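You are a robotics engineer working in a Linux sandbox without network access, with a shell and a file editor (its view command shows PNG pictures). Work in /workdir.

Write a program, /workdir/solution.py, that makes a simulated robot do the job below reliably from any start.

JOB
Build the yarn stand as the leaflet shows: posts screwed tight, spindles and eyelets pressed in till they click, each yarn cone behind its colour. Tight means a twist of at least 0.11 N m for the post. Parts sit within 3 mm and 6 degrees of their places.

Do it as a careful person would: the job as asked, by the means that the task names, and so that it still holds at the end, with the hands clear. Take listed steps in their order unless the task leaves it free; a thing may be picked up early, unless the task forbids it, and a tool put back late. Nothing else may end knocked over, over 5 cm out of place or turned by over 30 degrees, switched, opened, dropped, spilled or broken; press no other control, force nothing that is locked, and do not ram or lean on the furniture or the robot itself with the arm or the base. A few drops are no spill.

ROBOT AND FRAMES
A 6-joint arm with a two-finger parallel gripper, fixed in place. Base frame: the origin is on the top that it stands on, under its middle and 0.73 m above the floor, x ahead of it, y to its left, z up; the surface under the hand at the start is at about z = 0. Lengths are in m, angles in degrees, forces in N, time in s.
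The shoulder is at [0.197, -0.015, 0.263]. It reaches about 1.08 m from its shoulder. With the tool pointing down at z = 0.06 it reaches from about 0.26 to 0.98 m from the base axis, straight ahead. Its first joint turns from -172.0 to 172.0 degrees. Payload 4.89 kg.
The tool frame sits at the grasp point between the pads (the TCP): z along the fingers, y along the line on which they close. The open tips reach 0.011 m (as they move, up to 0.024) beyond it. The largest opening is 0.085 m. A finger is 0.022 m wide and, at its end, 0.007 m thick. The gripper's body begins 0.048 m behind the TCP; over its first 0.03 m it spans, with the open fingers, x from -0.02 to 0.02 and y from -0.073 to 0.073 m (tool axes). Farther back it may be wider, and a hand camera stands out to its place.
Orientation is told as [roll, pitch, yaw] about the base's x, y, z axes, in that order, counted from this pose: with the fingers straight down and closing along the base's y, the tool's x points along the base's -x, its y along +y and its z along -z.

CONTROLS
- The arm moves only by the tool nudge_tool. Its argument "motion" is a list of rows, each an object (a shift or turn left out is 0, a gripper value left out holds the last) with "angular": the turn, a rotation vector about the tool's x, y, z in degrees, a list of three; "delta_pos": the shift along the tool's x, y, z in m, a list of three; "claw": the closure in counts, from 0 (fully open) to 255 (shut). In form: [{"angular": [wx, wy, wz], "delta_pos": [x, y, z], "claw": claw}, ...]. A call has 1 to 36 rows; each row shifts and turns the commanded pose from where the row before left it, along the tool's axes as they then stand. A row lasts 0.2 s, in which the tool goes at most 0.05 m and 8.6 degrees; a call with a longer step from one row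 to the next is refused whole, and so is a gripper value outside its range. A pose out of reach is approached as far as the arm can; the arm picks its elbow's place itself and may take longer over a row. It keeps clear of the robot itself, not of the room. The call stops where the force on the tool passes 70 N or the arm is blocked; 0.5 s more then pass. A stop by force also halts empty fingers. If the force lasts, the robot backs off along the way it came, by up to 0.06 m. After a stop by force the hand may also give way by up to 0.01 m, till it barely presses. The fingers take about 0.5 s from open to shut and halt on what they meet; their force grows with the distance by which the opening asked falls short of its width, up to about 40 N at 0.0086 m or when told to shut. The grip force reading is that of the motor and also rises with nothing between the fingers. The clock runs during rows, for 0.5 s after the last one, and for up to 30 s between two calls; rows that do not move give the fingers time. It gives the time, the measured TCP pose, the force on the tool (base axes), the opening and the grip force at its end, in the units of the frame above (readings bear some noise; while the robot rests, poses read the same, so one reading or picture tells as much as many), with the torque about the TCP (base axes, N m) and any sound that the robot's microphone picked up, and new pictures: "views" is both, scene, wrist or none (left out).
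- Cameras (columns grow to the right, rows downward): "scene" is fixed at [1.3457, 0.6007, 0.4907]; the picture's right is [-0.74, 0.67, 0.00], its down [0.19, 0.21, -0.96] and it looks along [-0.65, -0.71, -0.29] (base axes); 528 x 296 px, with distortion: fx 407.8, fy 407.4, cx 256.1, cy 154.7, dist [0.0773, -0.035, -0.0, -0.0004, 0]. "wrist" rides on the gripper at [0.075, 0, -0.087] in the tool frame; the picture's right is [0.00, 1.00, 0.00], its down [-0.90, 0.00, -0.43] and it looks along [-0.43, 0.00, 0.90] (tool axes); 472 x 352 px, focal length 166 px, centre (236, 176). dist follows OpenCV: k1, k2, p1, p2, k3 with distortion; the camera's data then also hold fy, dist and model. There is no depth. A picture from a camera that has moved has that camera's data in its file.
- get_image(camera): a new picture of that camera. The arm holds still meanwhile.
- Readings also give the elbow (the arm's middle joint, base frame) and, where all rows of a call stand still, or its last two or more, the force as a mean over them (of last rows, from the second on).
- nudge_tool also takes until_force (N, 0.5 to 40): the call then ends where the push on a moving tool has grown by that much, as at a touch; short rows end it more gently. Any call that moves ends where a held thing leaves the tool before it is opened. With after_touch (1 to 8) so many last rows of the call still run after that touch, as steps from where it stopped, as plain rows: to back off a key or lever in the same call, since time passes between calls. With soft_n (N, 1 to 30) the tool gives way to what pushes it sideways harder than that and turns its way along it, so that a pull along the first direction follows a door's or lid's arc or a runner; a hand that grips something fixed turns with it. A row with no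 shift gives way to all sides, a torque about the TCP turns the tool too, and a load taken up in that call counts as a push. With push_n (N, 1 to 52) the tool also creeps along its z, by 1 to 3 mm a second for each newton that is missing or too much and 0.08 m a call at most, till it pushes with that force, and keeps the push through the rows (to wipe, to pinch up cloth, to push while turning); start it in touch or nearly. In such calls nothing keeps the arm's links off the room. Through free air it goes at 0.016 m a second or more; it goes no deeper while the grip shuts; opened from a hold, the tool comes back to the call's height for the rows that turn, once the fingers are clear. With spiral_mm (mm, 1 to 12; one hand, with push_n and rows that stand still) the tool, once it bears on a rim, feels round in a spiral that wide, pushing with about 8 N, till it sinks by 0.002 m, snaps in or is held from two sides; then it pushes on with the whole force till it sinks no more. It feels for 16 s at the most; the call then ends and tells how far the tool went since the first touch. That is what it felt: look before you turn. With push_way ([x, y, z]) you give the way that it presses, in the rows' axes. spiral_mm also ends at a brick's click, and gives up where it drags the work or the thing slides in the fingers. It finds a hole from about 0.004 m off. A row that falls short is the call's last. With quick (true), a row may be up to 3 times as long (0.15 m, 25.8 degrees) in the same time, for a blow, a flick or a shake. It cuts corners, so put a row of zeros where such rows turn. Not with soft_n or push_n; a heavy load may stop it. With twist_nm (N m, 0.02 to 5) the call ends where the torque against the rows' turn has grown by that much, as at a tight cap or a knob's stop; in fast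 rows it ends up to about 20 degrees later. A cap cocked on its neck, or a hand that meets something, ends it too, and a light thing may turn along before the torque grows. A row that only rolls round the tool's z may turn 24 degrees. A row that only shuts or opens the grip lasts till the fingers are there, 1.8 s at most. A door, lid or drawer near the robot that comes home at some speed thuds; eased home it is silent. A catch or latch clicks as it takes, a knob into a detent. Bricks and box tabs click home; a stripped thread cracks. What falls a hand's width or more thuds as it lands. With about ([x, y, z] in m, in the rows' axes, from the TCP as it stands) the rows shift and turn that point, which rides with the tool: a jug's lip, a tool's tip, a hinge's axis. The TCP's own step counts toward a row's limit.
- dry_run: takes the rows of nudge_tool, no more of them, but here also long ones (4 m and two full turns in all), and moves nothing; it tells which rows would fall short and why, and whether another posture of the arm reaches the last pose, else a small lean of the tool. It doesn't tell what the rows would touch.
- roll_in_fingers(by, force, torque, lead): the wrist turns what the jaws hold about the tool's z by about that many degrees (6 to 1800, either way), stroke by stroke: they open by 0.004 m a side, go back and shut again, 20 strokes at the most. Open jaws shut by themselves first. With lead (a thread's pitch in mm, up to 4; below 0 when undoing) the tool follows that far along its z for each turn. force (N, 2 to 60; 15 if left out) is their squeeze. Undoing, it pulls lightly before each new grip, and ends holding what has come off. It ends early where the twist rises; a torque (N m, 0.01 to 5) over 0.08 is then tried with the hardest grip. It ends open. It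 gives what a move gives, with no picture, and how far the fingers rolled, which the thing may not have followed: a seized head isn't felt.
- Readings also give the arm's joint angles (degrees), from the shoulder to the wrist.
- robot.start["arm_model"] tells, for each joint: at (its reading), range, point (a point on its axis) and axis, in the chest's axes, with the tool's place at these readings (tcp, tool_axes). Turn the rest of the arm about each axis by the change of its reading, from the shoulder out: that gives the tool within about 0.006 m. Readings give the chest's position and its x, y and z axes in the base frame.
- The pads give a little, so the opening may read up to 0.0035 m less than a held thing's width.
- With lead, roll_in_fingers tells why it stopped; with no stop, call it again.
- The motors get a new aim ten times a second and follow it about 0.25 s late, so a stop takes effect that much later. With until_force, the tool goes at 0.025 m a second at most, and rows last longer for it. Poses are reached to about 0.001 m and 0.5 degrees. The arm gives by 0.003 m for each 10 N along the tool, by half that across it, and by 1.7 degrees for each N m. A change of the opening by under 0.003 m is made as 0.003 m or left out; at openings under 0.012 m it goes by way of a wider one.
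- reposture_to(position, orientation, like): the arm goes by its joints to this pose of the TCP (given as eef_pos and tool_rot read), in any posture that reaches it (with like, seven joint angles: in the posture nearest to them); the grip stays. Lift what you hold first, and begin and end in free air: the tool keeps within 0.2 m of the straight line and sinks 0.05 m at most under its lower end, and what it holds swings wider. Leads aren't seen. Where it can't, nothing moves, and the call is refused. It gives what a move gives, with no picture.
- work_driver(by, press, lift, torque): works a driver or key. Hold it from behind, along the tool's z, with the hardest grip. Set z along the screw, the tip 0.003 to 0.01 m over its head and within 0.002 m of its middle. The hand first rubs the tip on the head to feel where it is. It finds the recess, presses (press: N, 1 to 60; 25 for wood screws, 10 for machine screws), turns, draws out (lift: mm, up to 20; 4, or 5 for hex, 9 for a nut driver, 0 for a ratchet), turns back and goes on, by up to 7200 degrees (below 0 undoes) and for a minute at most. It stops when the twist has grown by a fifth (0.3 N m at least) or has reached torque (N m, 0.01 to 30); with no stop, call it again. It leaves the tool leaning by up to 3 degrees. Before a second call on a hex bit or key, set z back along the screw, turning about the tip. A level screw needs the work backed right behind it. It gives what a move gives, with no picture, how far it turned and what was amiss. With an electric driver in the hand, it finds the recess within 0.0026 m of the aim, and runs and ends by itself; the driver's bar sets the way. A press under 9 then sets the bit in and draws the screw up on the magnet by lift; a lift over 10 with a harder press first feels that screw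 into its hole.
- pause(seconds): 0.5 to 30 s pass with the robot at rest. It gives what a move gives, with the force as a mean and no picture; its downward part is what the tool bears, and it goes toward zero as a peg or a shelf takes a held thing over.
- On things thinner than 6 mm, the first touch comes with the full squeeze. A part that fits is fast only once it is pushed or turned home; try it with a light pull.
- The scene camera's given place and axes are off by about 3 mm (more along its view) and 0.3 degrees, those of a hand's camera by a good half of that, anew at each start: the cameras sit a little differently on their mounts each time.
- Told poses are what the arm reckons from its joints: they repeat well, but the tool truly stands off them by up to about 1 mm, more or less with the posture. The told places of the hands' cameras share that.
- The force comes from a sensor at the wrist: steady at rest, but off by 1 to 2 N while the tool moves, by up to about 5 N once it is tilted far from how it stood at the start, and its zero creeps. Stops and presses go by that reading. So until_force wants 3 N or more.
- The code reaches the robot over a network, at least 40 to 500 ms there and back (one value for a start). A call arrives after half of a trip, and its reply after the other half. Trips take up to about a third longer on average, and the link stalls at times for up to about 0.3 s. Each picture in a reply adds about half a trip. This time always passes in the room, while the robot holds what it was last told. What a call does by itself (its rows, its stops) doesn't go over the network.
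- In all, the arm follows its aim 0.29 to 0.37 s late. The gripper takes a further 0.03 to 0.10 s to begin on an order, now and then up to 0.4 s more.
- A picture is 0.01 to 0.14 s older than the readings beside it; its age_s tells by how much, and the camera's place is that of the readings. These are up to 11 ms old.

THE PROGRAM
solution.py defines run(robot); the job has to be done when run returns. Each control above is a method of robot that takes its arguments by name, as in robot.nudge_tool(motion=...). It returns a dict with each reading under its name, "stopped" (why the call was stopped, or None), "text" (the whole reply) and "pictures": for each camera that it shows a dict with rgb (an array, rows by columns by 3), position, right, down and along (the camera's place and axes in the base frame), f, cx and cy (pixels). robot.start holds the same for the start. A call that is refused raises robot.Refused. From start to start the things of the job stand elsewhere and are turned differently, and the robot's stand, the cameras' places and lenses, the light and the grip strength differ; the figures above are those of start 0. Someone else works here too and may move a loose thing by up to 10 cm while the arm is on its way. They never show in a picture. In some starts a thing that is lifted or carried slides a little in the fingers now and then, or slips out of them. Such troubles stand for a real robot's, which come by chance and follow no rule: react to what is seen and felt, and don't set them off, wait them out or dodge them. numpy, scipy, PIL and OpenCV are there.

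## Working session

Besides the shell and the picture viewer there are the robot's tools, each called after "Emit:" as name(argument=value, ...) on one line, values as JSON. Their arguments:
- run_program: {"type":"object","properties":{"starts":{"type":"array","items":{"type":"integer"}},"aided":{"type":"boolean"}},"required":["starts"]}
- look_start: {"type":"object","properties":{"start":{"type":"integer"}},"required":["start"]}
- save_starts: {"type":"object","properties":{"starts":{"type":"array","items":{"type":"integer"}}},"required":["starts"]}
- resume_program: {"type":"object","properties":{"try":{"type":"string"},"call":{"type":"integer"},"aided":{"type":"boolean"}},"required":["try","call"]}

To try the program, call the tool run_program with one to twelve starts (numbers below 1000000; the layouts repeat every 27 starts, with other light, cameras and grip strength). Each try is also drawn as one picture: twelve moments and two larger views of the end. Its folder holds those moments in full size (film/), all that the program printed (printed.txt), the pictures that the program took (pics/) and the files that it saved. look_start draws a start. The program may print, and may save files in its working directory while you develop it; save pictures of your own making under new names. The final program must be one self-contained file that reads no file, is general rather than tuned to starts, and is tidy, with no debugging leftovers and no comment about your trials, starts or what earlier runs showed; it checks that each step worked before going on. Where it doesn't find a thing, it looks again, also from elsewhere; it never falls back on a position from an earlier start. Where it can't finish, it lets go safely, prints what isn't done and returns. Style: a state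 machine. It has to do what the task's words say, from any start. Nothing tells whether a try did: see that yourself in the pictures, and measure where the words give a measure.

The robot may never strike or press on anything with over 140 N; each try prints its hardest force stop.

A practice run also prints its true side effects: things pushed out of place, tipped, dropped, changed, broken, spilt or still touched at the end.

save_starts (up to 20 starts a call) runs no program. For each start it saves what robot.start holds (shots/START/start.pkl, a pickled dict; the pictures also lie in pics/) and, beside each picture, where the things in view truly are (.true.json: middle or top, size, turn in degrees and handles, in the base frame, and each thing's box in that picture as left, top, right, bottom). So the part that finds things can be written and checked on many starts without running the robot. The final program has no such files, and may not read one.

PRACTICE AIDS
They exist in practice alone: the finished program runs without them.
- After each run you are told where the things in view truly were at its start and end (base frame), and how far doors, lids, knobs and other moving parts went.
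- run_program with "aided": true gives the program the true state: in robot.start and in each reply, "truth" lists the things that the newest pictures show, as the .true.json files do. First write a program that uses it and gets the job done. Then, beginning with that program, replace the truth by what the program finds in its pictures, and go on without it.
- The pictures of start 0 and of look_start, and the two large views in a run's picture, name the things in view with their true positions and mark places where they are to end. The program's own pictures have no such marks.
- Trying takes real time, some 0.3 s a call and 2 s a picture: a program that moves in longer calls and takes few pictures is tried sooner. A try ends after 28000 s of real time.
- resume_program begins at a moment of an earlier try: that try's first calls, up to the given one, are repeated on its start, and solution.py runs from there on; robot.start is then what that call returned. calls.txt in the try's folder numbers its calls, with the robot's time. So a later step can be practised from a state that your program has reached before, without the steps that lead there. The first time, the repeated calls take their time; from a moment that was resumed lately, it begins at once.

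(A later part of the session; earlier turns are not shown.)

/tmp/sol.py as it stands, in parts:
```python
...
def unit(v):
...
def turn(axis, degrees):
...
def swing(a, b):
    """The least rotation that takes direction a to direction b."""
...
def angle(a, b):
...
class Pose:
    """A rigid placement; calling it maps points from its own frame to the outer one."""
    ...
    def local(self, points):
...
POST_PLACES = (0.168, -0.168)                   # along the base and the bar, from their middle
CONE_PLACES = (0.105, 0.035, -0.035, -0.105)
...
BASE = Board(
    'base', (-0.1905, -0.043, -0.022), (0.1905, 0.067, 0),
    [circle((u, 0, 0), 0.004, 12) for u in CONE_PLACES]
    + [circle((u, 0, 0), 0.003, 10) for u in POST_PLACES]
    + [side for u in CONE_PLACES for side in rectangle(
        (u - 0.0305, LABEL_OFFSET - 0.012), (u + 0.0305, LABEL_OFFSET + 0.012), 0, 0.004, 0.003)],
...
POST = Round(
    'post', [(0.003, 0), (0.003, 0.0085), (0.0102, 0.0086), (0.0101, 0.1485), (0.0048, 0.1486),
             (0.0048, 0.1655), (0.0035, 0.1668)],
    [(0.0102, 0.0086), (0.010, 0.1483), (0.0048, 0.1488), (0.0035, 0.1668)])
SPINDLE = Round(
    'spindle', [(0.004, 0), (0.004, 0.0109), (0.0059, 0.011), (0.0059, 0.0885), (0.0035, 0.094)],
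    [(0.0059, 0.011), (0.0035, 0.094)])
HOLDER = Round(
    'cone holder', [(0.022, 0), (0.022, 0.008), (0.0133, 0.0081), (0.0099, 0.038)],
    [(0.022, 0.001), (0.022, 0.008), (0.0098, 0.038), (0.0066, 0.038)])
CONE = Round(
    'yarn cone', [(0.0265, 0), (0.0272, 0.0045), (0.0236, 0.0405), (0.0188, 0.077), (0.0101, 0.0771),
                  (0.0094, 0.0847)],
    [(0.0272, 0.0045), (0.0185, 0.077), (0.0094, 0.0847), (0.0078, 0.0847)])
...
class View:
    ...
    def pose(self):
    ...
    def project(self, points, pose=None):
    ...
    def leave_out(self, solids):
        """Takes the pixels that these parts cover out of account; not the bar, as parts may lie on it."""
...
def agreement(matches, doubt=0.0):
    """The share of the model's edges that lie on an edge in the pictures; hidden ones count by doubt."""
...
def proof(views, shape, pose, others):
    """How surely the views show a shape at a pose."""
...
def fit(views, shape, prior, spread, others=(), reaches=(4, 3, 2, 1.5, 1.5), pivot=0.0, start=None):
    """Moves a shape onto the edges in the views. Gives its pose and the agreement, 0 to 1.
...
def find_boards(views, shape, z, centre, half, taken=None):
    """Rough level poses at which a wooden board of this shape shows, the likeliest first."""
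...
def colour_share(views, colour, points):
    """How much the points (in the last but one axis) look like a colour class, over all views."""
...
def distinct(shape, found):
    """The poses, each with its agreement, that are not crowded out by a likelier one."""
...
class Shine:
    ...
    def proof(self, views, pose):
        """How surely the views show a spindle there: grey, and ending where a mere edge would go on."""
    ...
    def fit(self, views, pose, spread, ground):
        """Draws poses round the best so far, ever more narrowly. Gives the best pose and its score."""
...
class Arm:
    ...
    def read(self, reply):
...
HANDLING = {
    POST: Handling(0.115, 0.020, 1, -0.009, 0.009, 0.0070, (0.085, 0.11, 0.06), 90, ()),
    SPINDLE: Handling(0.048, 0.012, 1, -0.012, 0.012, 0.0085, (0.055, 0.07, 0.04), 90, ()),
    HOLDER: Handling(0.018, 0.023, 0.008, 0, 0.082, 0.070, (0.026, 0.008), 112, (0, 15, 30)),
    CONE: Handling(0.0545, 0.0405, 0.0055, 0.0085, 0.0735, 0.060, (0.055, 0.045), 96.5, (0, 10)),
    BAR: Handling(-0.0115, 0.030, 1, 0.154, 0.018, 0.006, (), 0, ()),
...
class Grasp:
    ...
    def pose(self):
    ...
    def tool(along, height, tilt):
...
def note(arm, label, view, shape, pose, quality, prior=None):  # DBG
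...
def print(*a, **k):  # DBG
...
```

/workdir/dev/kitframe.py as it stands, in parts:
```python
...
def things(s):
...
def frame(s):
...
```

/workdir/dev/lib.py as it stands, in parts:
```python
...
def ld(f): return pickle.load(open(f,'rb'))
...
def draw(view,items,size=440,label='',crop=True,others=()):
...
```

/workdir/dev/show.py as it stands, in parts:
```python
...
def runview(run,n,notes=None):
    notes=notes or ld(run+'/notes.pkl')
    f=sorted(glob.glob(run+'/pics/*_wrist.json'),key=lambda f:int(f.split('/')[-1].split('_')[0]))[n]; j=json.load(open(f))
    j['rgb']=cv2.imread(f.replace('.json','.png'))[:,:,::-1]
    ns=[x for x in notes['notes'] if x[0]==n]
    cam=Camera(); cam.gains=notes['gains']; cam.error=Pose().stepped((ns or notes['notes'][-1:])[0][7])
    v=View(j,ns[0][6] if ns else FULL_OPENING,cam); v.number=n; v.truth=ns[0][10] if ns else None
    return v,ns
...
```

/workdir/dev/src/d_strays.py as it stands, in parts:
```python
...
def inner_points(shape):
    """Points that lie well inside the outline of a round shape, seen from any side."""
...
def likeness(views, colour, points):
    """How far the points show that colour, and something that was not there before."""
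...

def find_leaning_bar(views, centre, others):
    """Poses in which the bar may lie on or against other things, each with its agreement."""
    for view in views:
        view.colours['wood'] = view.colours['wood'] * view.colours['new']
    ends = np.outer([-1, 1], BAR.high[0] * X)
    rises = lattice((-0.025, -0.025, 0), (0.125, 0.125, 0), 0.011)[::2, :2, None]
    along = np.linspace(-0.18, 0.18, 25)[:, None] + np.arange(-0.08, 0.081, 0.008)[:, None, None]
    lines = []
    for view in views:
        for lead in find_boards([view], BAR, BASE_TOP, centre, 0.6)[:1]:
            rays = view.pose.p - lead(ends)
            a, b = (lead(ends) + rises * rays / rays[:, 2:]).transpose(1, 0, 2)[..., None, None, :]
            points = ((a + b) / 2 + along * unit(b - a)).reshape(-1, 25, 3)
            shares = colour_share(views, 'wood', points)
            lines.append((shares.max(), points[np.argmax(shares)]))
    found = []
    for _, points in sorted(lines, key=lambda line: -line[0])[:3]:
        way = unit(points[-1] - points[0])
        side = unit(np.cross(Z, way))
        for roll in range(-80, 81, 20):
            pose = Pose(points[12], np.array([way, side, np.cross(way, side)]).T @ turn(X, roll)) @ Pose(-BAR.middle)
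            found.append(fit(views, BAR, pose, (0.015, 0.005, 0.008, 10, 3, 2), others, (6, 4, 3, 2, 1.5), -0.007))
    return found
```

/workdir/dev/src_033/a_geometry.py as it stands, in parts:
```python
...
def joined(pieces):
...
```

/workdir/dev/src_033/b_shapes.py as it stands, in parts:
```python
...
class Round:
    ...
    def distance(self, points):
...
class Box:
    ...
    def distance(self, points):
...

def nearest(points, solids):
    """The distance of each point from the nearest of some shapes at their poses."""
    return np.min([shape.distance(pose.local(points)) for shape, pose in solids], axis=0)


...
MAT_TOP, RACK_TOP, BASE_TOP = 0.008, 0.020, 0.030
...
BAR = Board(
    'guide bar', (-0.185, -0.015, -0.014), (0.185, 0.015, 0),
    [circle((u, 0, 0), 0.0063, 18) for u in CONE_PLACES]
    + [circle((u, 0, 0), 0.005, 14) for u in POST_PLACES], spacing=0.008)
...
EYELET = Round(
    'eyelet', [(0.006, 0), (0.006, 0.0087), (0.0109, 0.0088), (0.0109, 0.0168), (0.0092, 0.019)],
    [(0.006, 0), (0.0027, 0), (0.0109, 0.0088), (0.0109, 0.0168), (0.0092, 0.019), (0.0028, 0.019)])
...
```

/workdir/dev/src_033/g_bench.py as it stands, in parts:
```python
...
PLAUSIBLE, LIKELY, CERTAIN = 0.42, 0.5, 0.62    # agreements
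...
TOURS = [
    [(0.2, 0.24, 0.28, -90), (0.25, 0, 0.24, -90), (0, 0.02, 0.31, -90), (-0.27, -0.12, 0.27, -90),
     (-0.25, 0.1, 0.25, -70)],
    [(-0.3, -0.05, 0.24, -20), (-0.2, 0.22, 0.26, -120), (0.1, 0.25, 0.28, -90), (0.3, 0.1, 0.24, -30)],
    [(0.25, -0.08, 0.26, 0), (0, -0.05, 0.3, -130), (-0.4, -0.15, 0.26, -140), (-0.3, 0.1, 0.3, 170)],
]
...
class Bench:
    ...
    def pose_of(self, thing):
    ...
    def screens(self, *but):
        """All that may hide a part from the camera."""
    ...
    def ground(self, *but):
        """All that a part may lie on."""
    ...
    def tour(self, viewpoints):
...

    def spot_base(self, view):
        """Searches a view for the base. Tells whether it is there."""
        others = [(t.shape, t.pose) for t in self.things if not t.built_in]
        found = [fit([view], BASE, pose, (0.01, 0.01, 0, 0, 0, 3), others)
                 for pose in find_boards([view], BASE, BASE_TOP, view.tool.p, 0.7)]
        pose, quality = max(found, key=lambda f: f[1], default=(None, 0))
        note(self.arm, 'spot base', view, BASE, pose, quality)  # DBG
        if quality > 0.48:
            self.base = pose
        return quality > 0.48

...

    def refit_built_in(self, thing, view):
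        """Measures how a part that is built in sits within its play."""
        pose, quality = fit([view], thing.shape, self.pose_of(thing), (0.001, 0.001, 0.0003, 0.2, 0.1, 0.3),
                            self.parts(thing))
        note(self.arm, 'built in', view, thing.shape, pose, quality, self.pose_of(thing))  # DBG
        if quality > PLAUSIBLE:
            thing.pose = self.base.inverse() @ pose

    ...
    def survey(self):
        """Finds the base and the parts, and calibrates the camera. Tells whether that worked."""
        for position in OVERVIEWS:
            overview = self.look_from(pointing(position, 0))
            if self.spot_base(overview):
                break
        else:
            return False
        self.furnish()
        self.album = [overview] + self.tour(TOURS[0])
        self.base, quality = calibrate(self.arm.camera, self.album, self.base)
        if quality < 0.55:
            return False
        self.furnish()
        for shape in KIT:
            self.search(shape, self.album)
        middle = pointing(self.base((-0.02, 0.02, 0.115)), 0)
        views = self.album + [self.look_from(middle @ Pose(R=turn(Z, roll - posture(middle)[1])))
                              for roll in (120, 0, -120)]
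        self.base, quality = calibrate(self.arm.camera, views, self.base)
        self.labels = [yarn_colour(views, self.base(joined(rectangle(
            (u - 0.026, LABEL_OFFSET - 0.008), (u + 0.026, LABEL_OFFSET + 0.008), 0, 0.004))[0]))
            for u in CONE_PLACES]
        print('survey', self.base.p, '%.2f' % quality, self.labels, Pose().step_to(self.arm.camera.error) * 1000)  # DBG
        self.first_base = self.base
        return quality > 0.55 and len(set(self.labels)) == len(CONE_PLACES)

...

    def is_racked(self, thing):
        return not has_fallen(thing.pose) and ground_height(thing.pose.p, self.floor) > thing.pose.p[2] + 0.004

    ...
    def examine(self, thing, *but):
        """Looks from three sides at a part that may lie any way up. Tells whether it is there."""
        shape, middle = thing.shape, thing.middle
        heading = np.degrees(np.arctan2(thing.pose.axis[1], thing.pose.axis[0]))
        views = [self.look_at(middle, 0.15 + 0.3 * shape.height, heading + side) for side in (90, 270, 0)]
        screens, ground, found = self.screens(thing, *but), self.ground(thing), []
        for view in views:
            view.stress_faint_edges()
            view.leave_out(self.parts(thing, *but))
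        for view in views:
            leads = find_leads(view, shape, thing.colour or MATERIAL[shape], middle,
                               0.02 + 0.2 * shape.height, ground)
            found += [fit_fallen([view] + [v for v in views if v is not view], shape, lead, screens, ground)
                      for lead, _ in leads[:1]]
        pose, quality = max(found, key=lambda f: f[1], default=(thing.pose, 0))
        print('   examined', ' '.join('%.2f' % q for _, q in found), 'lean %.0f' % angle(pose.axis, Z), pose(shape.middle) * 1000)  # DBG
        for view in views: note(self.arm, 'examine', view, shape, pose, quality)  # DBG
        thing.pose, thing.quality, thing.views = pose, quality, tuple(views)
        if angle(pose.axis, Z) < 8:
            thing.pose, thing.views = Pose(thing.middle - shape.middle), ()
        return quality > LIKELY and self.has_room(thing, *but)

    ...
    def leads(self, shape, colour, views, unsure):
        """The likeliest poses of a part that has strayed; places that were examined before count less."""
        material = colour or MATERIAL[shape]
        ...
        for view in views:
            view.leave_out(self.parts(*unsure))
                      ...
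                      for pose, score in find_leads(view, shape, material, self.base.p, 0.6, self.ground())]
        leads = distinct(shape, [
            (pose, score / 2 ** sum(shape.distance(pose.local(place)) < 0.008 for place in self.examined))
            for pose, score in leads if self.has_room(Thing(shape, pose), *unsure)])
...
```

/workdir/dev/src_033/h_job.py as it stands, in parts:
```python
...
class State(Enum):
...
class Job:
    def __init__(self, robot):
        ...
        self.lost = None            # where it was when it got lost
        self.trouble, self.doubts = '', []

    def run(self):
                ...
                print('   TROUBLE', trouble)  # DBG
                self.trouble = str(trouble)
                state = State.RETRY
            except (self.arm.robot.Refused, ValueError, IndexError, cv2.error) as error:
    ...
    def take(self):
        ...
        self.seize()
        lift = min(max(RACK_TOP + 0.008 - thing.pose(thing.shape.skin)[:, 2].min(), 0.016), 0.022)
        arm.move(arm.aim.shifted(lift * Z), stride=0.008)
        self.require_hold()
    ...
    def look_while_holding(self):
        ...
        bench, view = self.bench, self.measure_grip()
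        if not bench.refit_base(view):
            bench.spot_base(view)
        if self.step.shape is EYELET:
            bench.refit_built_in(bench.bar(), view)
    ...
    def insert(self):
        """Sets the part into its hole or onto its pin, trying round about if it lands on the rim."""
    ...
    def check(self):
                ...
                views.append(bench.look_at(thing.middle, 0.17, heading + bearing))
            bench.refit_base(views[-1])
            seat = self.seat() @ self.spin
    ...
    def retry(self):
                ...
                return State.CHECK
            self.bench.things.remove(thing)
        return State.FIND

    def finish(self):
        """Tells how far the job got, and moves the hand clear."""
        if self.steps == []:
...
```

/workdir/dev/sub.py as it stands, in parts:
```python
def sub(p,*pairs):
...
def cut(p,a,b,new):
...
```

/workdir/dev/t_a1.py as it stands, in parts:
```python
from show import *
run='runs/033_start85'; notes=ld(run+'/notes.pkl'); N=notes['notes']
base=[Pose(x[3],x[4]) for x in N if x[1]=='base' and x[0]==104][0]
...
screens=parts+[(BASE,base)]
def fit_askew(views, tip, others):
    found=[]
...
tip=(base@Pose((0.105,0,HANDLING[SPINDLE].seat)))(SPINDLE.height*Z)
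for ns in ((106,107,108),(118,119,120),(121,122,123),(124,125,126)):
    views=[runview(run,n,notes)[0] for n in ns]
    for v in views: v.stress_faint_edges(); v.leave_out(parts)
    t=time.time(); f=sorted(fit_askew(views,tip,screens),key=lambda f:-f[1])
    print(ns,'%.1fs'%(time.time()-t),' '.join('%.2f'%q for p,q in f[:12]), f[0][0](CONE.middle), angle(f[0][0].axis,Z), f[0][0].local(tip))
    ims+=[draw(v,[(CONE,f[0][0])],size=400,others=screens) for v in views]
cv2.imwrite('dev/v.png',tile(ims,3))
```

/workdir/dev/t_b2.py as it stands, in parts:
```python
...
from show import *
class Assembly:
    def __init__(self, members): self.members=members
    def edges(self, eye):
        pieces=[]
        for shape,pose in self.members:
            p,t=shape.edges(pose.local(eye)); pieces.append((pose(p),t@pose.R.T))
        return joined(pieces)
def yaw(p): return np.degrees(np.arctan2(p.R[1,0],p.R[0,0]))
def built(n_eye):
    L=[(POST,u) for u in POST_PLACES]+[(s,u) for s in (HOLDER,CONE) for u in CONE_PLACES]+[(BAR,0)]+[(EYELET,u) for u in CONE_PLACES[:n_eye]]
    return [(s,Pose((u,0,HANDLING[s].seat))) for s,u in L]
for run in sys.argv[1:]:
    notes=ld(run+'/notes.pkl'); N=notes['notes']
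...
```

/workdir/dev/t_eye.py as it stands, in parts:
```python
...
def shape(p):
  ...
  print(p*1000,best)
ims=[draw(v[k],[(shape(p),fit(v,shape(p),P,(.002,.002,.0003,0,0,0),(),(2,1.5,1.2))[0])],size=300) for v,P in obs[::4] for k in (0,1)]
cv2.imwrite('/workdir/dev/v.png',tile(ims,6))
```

View /workdir/dev/v.png

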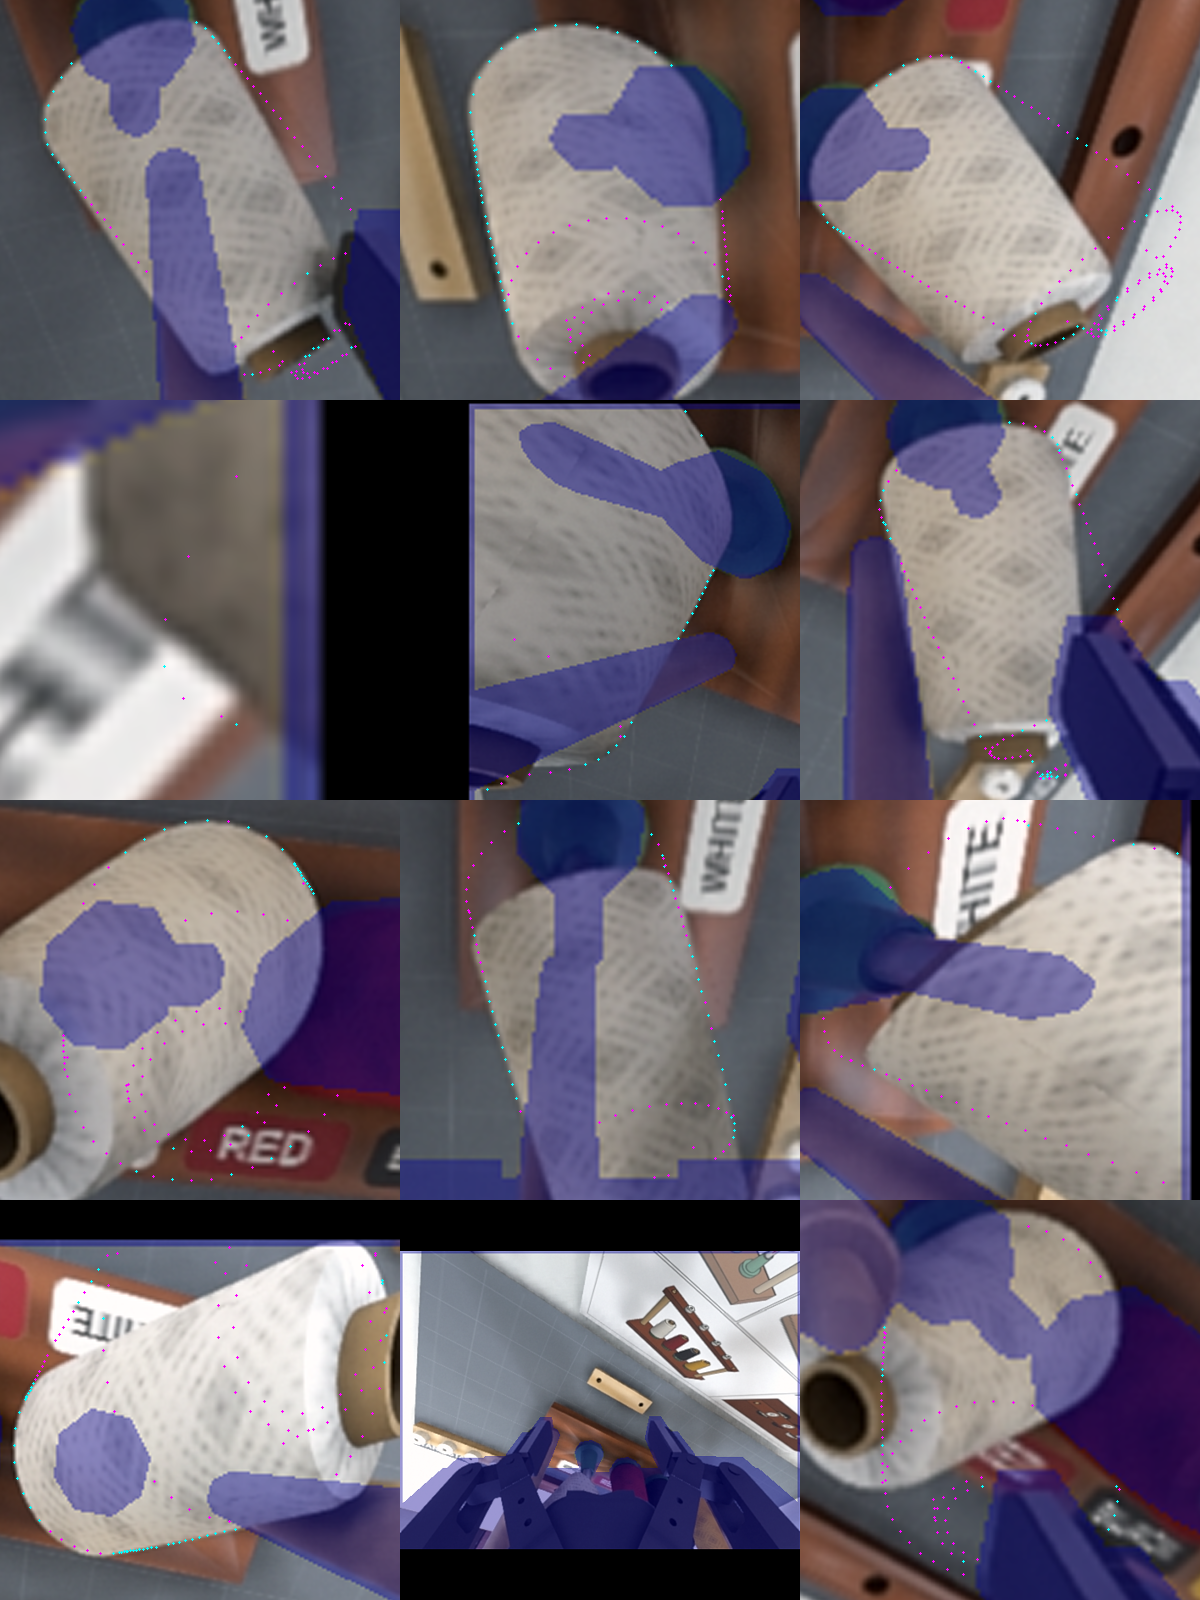

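```bash
cd /workdir; python - <<'E'
import re
s=open('dev/t_a1.py').read()
a=s.index('def fit_askew'); b=s.index('ims=[]')
s=s[:a]+'''def fit_askew(views, colour, tip, others):
    starts=[Pose(tip,turn(Z,heading)@turn(Y,lean))@Pose((0.007,0,-depth)) for heading,lean,depth in product(range(0,360,10),range(10,51,8),np.arange(0.01,0.06,0.007))]
    shares=colour_share(views,colour,np.array([start(CONE.skin) for start in starts]))
    print(np.sort(shares)[::-1][:12])
    poses=[fit(views,CONE,starts[i],(0.005,0.005,0.005,8,8,0),others,(8,5,3,2,1.5,1.5),CONE.height/2)[0] for i in np.argsort(-shares)[:12]]
    return [(pose,proof(views,CONE,pose,others)) for pose in poses]
'''+s[b:]
s=s.replace("fit_askew(views,tip,screens)","fit_askew(views,'white',tip,screens)").replace("(124,125,126))","(124,125,126),(109,110,111,112,113,114))").replace("for v in views]\ncv2","for v in views[:3]]\ncv2").replace('size=400','size=300')
open('dev/t_a1.py','w').write(s)
E
python dev/t_a1.py
```

```text
[0.8789 0.8789 0.8678 0.8637 0.8617 0.8602 0.8602 0.8578 0.8562 0.856  0.855  0.8534]
(106, 107, 108) 2.2s 0.22 0.20 0.19 0.18 0.18 0.18 0.18 0.18 0.17 0.14 0.13 0.13 [ 0.6263 -0.5164  0.1192] 31.13787644571307 [-0.0105  0.0018  0.0273]
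[0.9397 0.9358 0.9341 0.9275 0.9261 0.9249 0.9237 0.9214 0.9202 0.92   0.9194 0.9188]
(118, 119, 120) 1.2s 0.41 0.36 0.35 0.34 0.33 0.32 0.31 0.30 0.29 0.28 0.27 0.22 [ 0.6281 -0.5187  0.1157] 43.45722891814776 [-0.0111 -0.0004  0.0262]
[0.8883 0.8868 0.8817 0.8782 0.8755 0.8739 0.8725 0.8707 0.8692 0.8683 0.8661 0.8636]
(121, 122, 123) 1.6s 0.22 0.20 0.20 0.19 0.19 0.15 0.15 0.14 0.14 0.13 0.13 0.11 [ 0.6203 -0.5185  0.1077] 6.502155042636346 [-0.0121 -0.002   0.0451]
[0.9316 0.9272 0.9243 0.9219 0.9171 0.9171 0.917  0.9168 0.9161 0.9108 0.9105 0.9089]
(124, 125, 126) 1.5s 0.30 0.29 0.25 0.24 0.24 0.23 0.23 0.22 0.21 0.20 0.19 0.15 [ 0.6139 -0.5126  0.1168] 13.849642521623869 [-0.0026 -0.0005  0.0364]
[0.8907 0.8872 0.8786 0.8743 0.872  0.8681 0.8667 0.8653 0.865  0.8636 0.8629 0.8611]
(109, 110, 111, 112, 113, 114) 2.8s 0.59 0.58 0.58 0.58 0.58 0.58 0.58 0.58 0.55 0.55 0.55 0.55 [ 0.6283 -0.5132  0.1287] 28.812496279058344 [-0.0078  0.0001  0.0185]
```

View /workdir/dev/v.png

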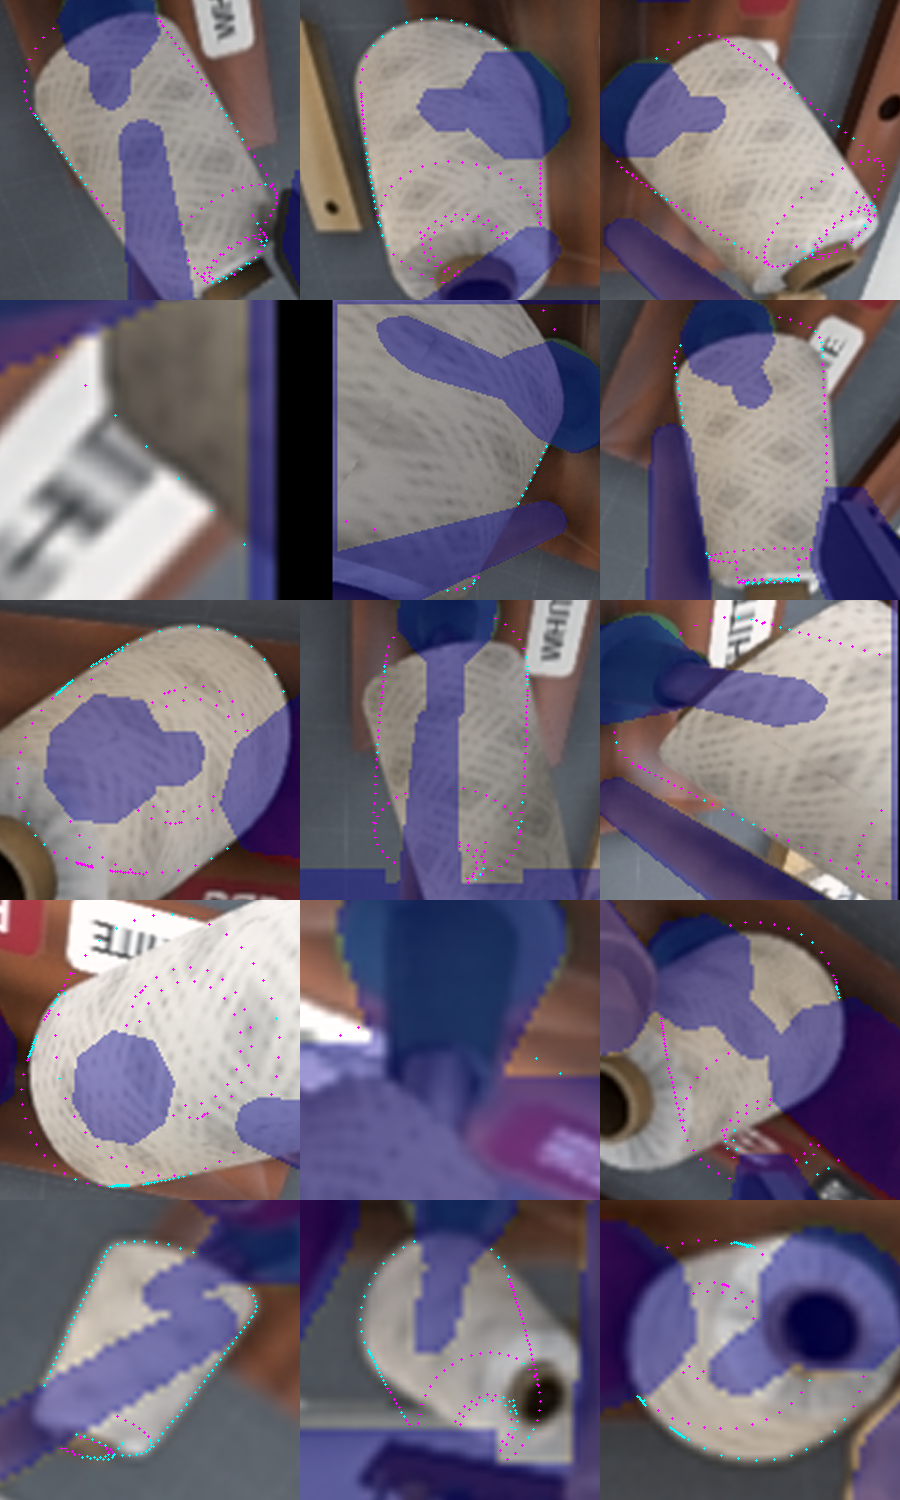

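```bash
cd /workdir; cat > dev/t_a2.py <<'E'
from show import *
run='runs/033_start85'; notes=ld(run+'/notes.pkl'); N=notes['notes']
c=np.array([0.625,-0.515,0.11]); ims=[]
for n in list(range(93,99))+list(range(109,115))+[105,106,107,108,127,128]:
    v=runview(run,n,notes)[0]; u=v.project(c[None])[0]; r=v.focal*0.09/np.linalg.norm(v.pose.p-c)*1.3
    s=150/r; M=np.array([[s,0,150-s*u[0]],[0,s,150-s*u[1]]])
    im=cv2.warpAffine(np.clip(v.rgb,0,255)[:,:,::-1].astype(np.uint8),M,(300,300),flags=cv2.INTER_CUBIC); cv2.putText(im,str(n),(3,14),0,0.5,(0,255,255),1); ims.append(im)
cv2.imwrite('dev/v.png',tile(ims,6))
E
python dev/t_a2.py
```

```text
(no output)
```

View /workdir/dev/v.png

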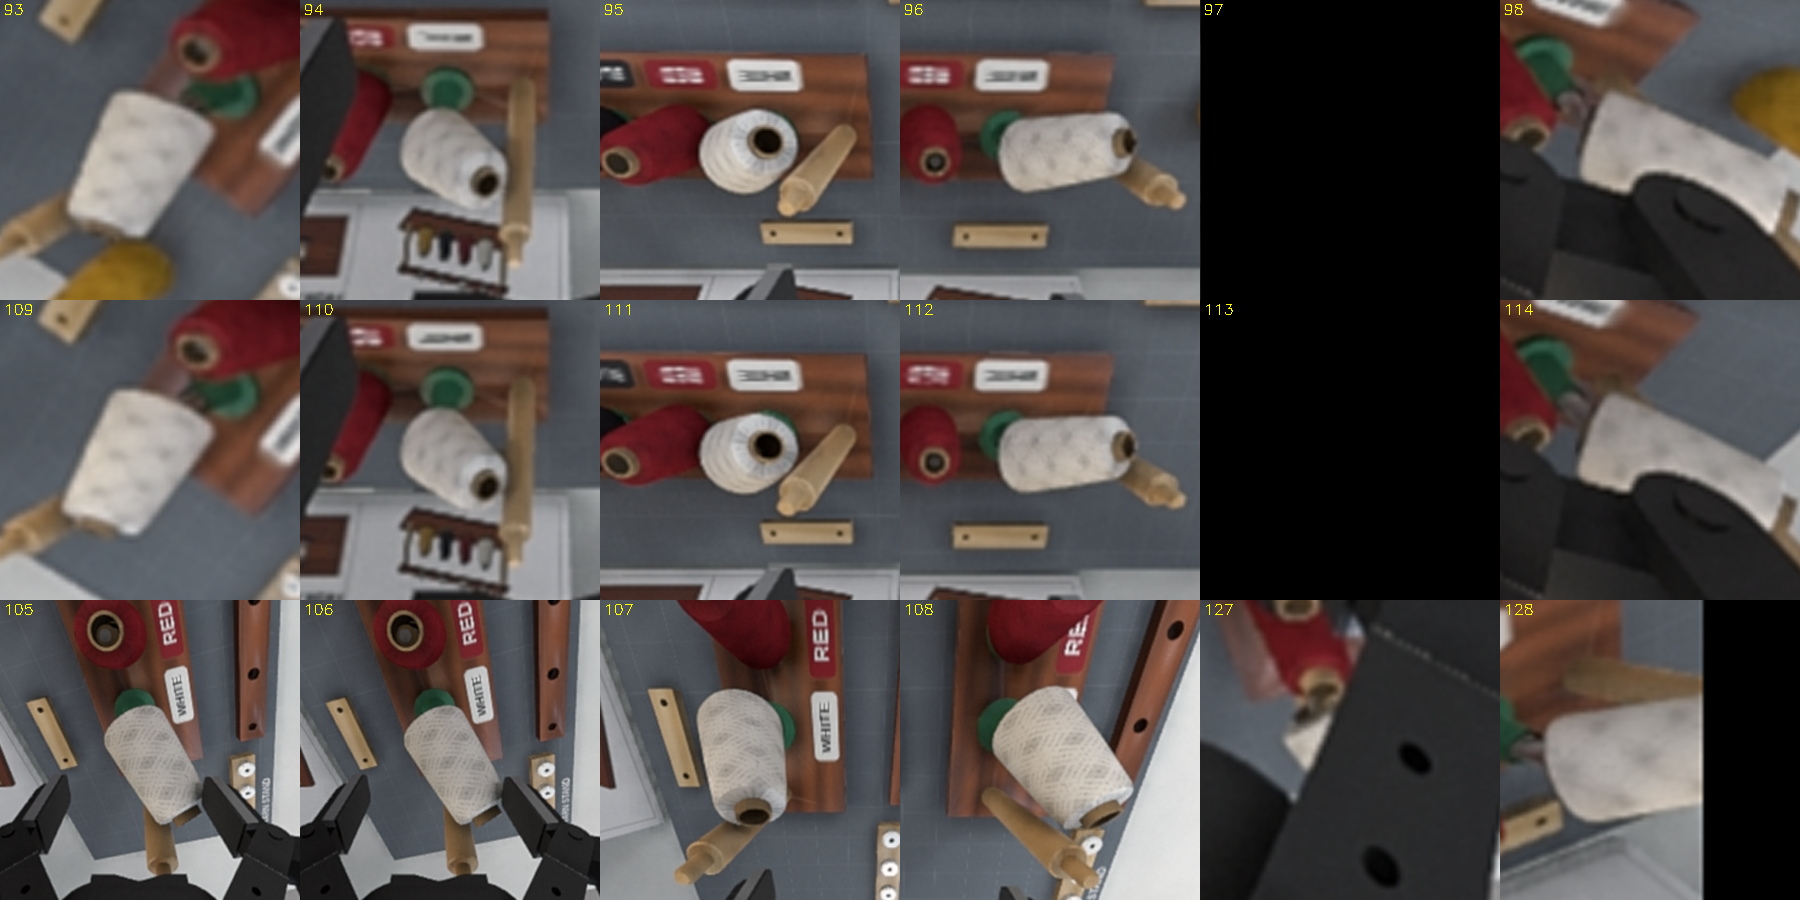

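```bash
cd /workdir; cat > dev/t_a3.py <<'E'
from show import *
run='runs/033_start85'; notes=ld(run+'/notes.pkl'); N=notes['notes']
base=[Pose(x[3],x[4]) for x in N if x[1]=='base' and x[0]==104][0]
tip=(base@Pose((0.105,0,HANDLING[SPINDLE].seat)))(SPINDLE.height*Z)
c=np.array([0.625,-0.515,0.11]); A=0;b=0
for n,p in ((110,(187,184)),(111,(168,145)),(112,(225,147))):
    v=runview(run,n,notes)[0]; u=v.project(c[None])[0]; r=v.focal*0.09/np.linalg.norm(v.pose.p-c)*1.3; s=150/r
    px=(np.array(p)-150)/s+u; d=unit(v.pose.R@np.r_[(px-v.centre)/v.focal,1]); P=np.eye(3)-np.outer(d,d); A=A+P; b=b+P@v.pose.p
top=np.linalg.solve(A,b); print(top,tip,top-tip,np.linalg.norm(top-tip),angle(top-tip,Z))
B=[(POST,u) for u in POST_PLACES]+[(s,u) for s in (SPINDLE,HOLDER) for u in CONE_PLACES]+[(CONE,u) for u in CONE_PLACES[1:]]
parts=[(s,base@Pose((u,0,HANDLING[s].seat))) for s,u in B]; screens=parts+[(BASE,base)]
ims=[]
for ns in ((109,110,111,112),(106,107,108)):
  views=[runview(run,n,notes)[0] for n in ns]
  best=max((fit(views,CONE,Pose(top,swing(Z,unit(top-tip-np.r_[o,0])))@Pose(-CONE.height*Z),(0.005,0.005,0.005,8,8,0),screens,(8,5,3,2,1.5,1.5),CONE.height/2) for o in product((-.01,0,.01),repeat=2)),key=lambda f:f[1])
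  print(best[1],best[0](CONE.middle),angle(best[0].axis,Z),best[0].local(tip))
  ims+=[draw(v,[(CONE,best[0])],size=300,others=screens) for v in views]
cv2.imwrite('dev/v.png',tile(ims,4))
E
python dev/t_a3.py
```

```text
[ 0.6571 -0.5269  0.1515] [ 0.6099 -0.5126  0.1116] [ 0.0471 -0.0144  0.0399] 0.06339640628335153 50.968832194277816
0.7233760359065516 [ 0.632  -0.5186  0.1231] 41.293821833781536 [-0.0093  0.0028  0.0186]
0.708347957446103 [ 0.632  -0.5192  0.1226] 40.91103692229794 [-0.0098  0.0028  0.0189]
```

View /workdir/dev/v.png

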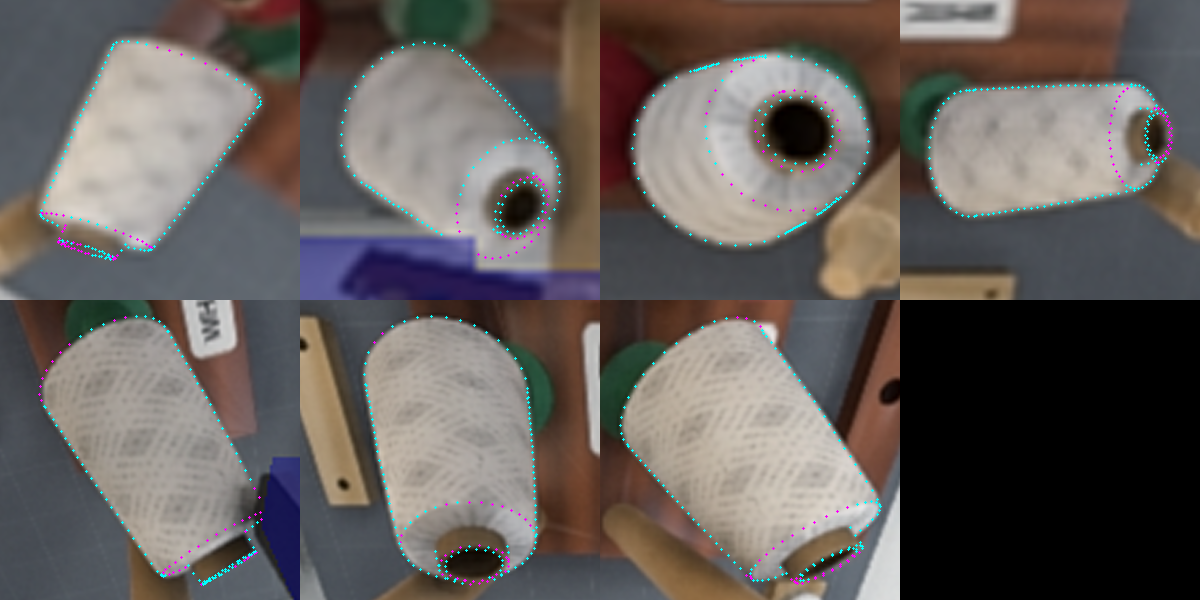

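```bash
cd /workdir; cp -r dev/src dev/src_033b; python - <<'E'
import sys; sys.path.insert(0,'dev')
from sub import sub,cut
sub('dev/src/b_shapes.py',
('''def nearest(points, solids):''','''class Assembly:
    """Shapes that move as one, each at its pose in a common frame."""

    def __init__(self, members):
        self.members = members

    def edges(self, eye):
        pieces = [(pose, *shape.edges(pose.local(eye))) for shape, pose in self.members]
        return joined([(pose(points), tangents @ pose.R.T) for pose, points, tangents in pieces])


def nearest(points, solids):'''))
sub('dev/src/d_strays.py',
('''def find_leaning_bar(''','''def refit_hanging(views, pose, others):
    pose = fit(views, CONE, pose, (0.004, 0.004, 0.004, 6, 6, 0), others, (6, 4, 3, 2, 1.5), CONE.height / 2)[0]
    return pose, proof(views, CONE, pose, others)


def find_hanging(views, tip, others):
    """The likeliest pose of a yarn cone that has jammed askew on the tip of a spindle, with its agreement."""
    starts = [Pose(tip, turn(Z, heading) @ turn(Y, lean)) @ Pose((0.0098, 0, -depth))
              for heading in range(0, 360, 12)
              for lean, depth in ((20, 0.049), (27, 0.035), (34, 0.025), (41, 0.019), (48, 0.014))]
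    starts.sort(key=lambda start: -proof(views, CONE, start, ()))
    return max((refit_hanging(views, start, others) for start in starts[:6]), key=lambda f: f[1])


def find_leaning_bar('''))
cut('dev/src/g_bench.py','    def spot_base(self, view):','    def refit_built_in(','''    def fit_stand(self, views, base, spread):
        """Fits the base together with the bar and eyelets, once these are on it and hide most of it."""
        built_in = [(t.shape, t.pose) for t in self.things if t.built_in]
        stand = Assembly([(BASE, Pose())] + [member for member in built_in if member[0] in (BAR, EYELET)])
        others = [(t.shape, base @ t.pose if t.built_in else t.pose) for t in self.things]
        return fit(views, stand, base, spread, others)

    def spot_base(self, views, least):
        """Searches the views for the base. Tells whether it shows there with more than that agreement."""
        found = [self.fit_stand(views, pose, (0.01, 0.01, 0, 0, 0, 3))
                 for pose in find_boards(views, BASE, BASE_TOP, views[0].tool.p, 0.7)]
        pose, quality = max(found, key=lambda f: f[1], default=(None, 0))
        note(self.arm, 'spot base', views[-1], BASE, pose, quality, self.base)  # DBG
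        if quality > least:
            self.base = pose
        return quality > least

    def refit_base(self, views):
        """Follows small moves of the base, and looks farther afield if it doesn't show where it was."""
        pose, quality = self.fit_stand(views, self.base, (0.003, 0.003, 0, 0, 0, 1))
        note(self.arm, 'base', views[-1], BASE, pose, quality, self.base)  # DBG
        if quality > CERTAIN:
            self.base = pose
        elif quality < LIKELY:
            self.spot_base(views, max(quality + 0.2, LIKELY))

    def find_stand_again(self):
        """Measures the stand anew from afar, where all of it shows."""
        for bar in (t for t in self.things if t.shape is BAR and t.built_in):
            bar.pose = Pose(HANDLING[BAR].seat * Z)
        self.refit_base(self.tour(TOURS[0][1:4]))

''')
sub('dev/src/g_bench.py',
('if self.spot_base(overview):','if self.spot_base([overview], 0.48):'),
('''        screens, ground, found = self.screens(thing, *but), self.ground(thing), []
''','''        screens, ground = self.screens(thing, *but), self.ground(thing)
'''),
('''            view.leave_out(self.parts(thing, *but))
        for view in views:
''','''            view.leave_out(self.parts(thing, *but))
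        found = [refit_hanging(views, thing.pose, screens)] if self.pins_in(thing) else []
        for view in views:
'''),
('''    def is_racked(self, thing):''','''    def spindle_tips(self):
        return [self.pose_of(t)(SPINDLE.height * Z) for t in self.things if t.shape is SPINDLE and t.built_in]

    def pins_in(self, thing):
        """The heights of the tips of the spindles that reach into a loose yarn cone."""
        return [tip[2] for tip in self.spindle_tips()
                if thing.shape is CONE and CONE.distance(thing.pose.local(tip)) < -0.004]

    def is_racked(self, thing):'''),
('''        leads = distinct(shape, [
''','''        cones = [(CONE, self.pose_of(t)) for t in self.things if t.shape is CONE and t.built_in]
        for tip in self.spindle_tips() if shape is CONE else ():
            if not cones or nearest(tip, cones) > 0:
                pose, quality = find_hanging(views, tip, self.screens(*unsure))
                print('   hanging %.2f' % quality, pose(shape.middle) * 1000, angle(pose.axis, Z))  # DBG
                if quality > PLAUSIBLE:
                    leads.append((pose, quality * likeness(views, material, pose(inner_points(shape)))))
        leads = distinct(shape, [
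'''))
sub('dev/src/h_job.py',
('''        if not bench.refit_base(view):
            bench.spot_base(view)
''','''        bench.refit_base([view])
'''),
('bench.refit_base(views[-1])','bench.refit_base(views[-1:])'),
('''        lift = min(max(RACK_TOP + 0.008 - thing.pose(thing.shape.skin)[:, 2].min(), 0.016), 0.022)
''','''        lowest = thing.pose(thing.shape.skin)[:, 2].min()
        lift = max([np.clip(RACK_TOP + 0.008 - lowest, 0.016, 0.022)]
                   + [tip + 0.01 - lowest for tip in self.bench.pins_in(thing)])
'''),
('''            self.bench.things.remove(thing)
        return State.FIND
''','''            self.bench.things.remove(thing)
        if self.trouble_in in (State.CARRY, State.INSERT, State.CHECK):
            self.bench.find_stand_again()
        return State.FIND
'''),
('''                self.trouble = str(trouble)
''','''                self.trouble, self.trouble_in = str(trouble), state
'''),
("self.trouble, self.doubts = '', []","self.trouble, self.trouble_in, self.doubts = '', None, []"))
E
cat dev/sub.py; grep -n "def joined" -A6 dev/src/a_geometry.py; python dev/lint.py | grep -E "UNDEF|long|globals"
```

```text
def sub(p,*pairs):
    p='/workdir/dev/src/'+p; s=open(p).read()
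    for a,b in pairs:
        assert a in s,(p,a); s=s.replace(a,b)
    open(p,'w').write(s)
def cut(p,a,b,new):
    p='/workdir/dev/src/'+p; s=open(p).read()
    i=s.index(a); j=s.index(b,i) if b else len(s)
    open(p,'w').write(s[:i]+new+s[j:])
128:def joined(pieces):
129-    return tuple(np.concatenate(column) for column in zip(*pieces))
130-
131-
unused globals ['run']
long lines []Traceback (most recent call last):
  File "<stdin>", line 3, in <module>
  File "/workdir/dev/sub.py", line 2, in sub
    p='/workdir/dev/src/'+p; s=open(p).read()
                               ~~~~^^^
FileNotFoundError: [Errno 2] No such file or directory: '/workdir/dev/src/dev/src/b_shapes.py'
```

```bash
cd /workdir; python - <<'E'
import sys; sys.path.insert(0,'dev')
from sub import sub,cut
sub('b_shapes.py',
('''def nearest(points, solids):''','''class Assembly:
    """Shapes that move as one, each at its pose in a common frame."""

    def __init__(self, members):
        self.members = members

    def edges(self, eye):
        pieces = [(pose, *shape.edges(pose.local(eye))) for shape, pose in self.members]
        return joined([(pose(points), tangents @ pose.R.T) for pose, points, tangents in pieces])


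def nearest(points, solids):'''))
sub('d_strays.py',
('''def find_leaning_bar(''','''def fit_hanging(views, pose, others):
    pose = fit(views, CONE, pose, (0.004, 0.004, 0.004, 6, 6, 0), others, (6, 4, 3, 2, 1.5), CONE.height / 2)[0]
    return pose, proof(views, CONE, pose, others)


def find_hanging(views, tip, others):
    """The likeliest pose of a yarn cone that has jammed askew on the tip of a spindle, with its agreement."""
    starts = [Pose(tip, turn(Z, heading) @ turn(Y, lean)) @ Pose((0.0098, 0, -depth))
              for heading in range(0, 360, 12)
              for lean, depth in ((27, 0.035), (34, 0.025), (41, 0.019), (48, 0.014))]
    starts.sort(key=lambda start: -proof(views, CONE, start, ()))
    return max((fit_hanging(views, start, others) for start in starts[:6]), key=lambda f: f[1])


def find_leaning_bar('''))
cut('g_bench.py','    def spot_base(self, view):','    def refit_built_in(','''    def fit_stand(self, views, base, spread):
        """Fits the base together with the bar and eyelets, once these are on it and hide most of it."""
        built_in = [(t.shape, t.pose) for t in self.things if t.built_in]
        stand = Assembly([(BASE, Pose())] + [member for member in built_in if member[0] in (BAR, EYELET)])
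        others = [(t.shape, base @ t.pose if t.built_in else t.pose) for t in self.things]
        return fit(views, stand, base, spread, others)

    def spot_base(self, views, least):
        """Searches the views for the base. Tells whether it shows there with more than that agreement."""
        found = [self.fit_stand(views, pose, (0.01, 0.01, 0, 0, 0, 3))
                 for pose in find_boards(views, BASE, BASE_TOP, views[0].tool.p, 0.7)]
        pose, quality = max(found, key=lambda f: f[1], default=(None, 0))
        note(self.arm, 'spot base', views[-1], BASE, pose, quality, self.base)  # DBG
        if quality > least:
            self.base = pose
        return quality > least

    def refit_base(self, views):
        """Follows small moves of the base, and looks farther afield if it doesn't show where it was."""
        pose, quality = self.fit_stand(views, self.base, (0.003, 0.003, 0, 0, 0, 1))
        note(self.arm, 'base', views[-1], BASE, pose, quality, self.base)  # DBG
        if quality > CERTAIN:
            self.base = pose
        elif quality < LIKELY:
            self.spot_base(views, max(quality + 0.2, LIKELY))

    def find_stand_again(self):
        """Measures the stand anew from afar, where all of it shows."""
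        if self.bar().built_in:
            self.bar().pose = Pose(HANDLING[BAR].seat * Z)
        self.refit_base(self.tour(TOURS[0][1:4]))

'''.replace('''        if self.bar().built_in:
            self.bar().pose = Pose(HANDLING[BAR].seat * Z)
''','''        for thing in self.things:
            if thing.shape is BAR and thing.built_in:
                thing.pose = Pose(HANDLING[BAR].seat * Z)
'''))
sub('g_bench.py',
('if self.spot_base(overview):','if self.spot_base([overview], 0.48):'),
('''        screens, ground, found = self.screens(thing, *but), self.ground(thing), []
''','''        screens, ground = self.screens(thing, *but), self.ground(thing)
'''),
('''            view.leave_out(self.parts(thing, *but))
        for view in views:
''','''            view.leave_out(self.parts(thing, *but))
        found = [fit_hanging(views, thing.pose, screens)] if self.tips_in(thing) else []
        for view in views:
'''),
('''    def is_racked(self, thing):''','''    def spindle_tips(self):
        return [self.pose_of(t)(SPINDLE.height * Z) for t in self.things if t.shape is SPINDLE and t.built_in]

    def tips_in(self, thing):
        """The tips of the spindles that reach into a yarn cone."""
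        return [tip for tip in self.spindle_tips()
                if thing.shape is CONE and CONE.distance(self.pose_of(thing).local(tip)) < -0.004]

    def is_racked(self, thing):'''),
('''        leads = distinct(shape, [
''','''        covered = [tuple(tip) for t in self.things if t.built_in for tip in self.tips_in(t)]
        for tip in self.spindle_tips():
            if shape is CONE and tuple(tip) not in covered:
                pose, quality = find_hanging(views, tip, self.screens(*unsure))
                print('   hanging %.2f' % quality, pose(shape.middle) * 1000, angle(pose.axis, Z))  # DBG
                if quality > PLAUSIBLE:
                    leads.append((pose, quality * likeness(views, material, pose(inner_points(shape)))))
        leads = distinct(shape, [
'''))
sub('h_job.py',
('''        if not bench.refit_base(view):
            bench.spot_base(view)
''','''        bench.refit_base([view])
'''),
('bench.refit_base(views[-1])','bench.refit_base(views[-1:])'),
('''        lift = min(max(RACK_TOP + 0.008 - thing.pose(thing.shape.skin)[:, 2].min(), 0.016), 0.022)
''','''        lowest = thing.pose(thing.shape.skin)[:, 2].min()
        lift = max([np.clip(RACK_TOP + 0.008 - lowest, 0.016, 0.022)]
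                   + [tip[2] + 0.01 - lowest for tip in self.bench.tips_in(thing)])
'''),
('''            self.bench.things.remove(thing)
        return State.FIND
''','''            self.bench.things.remove(thing)
        if self.trouble_in in (State.CARRY, State.INSERT, State.CHECK):
            self.bench.find_stand_again()
        return State.FIND
'''),
('''                self.trouble = str(trouble)
''','''                self.trouble, self.trouble_in = str(trouble), state
'''),
("self.trouble, self.doubts = '', []","self.trouble, self.trouble_in, self.doubts = '', None, []"))
E
python dev/lint.py | grep -E "UNDEF|long|globals"; python dev/build.py; grep -n "resume\|pickle" dev/build.py dev/src/*.py | head; cat dev/build.py
```

```text
unused globals ['run']
long lines []
dev/src/a_geometry.py:8:import pickle  # DBG
dev/src/z_debug.py:14:    pickle.dump({'notes': NOTES, 'gains': job.arm.camera.gains}, open('notes.pkl', 'wb'))  # DBG
import glob,sys
def source(final=False):
    text=''.join(open(f).read() for f in sorted(glob.glob('/workdir/dev/src/*.py')))
    if final: text=''.join(l for l in text.splitlines(True) if not l.rstrip().endswith('# DBG'))
    return text.rstrip()+'\n'
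if __name__=='__main__':
    open('/workdir/solution.py','w').write(source('--final' in sys.argv))
```

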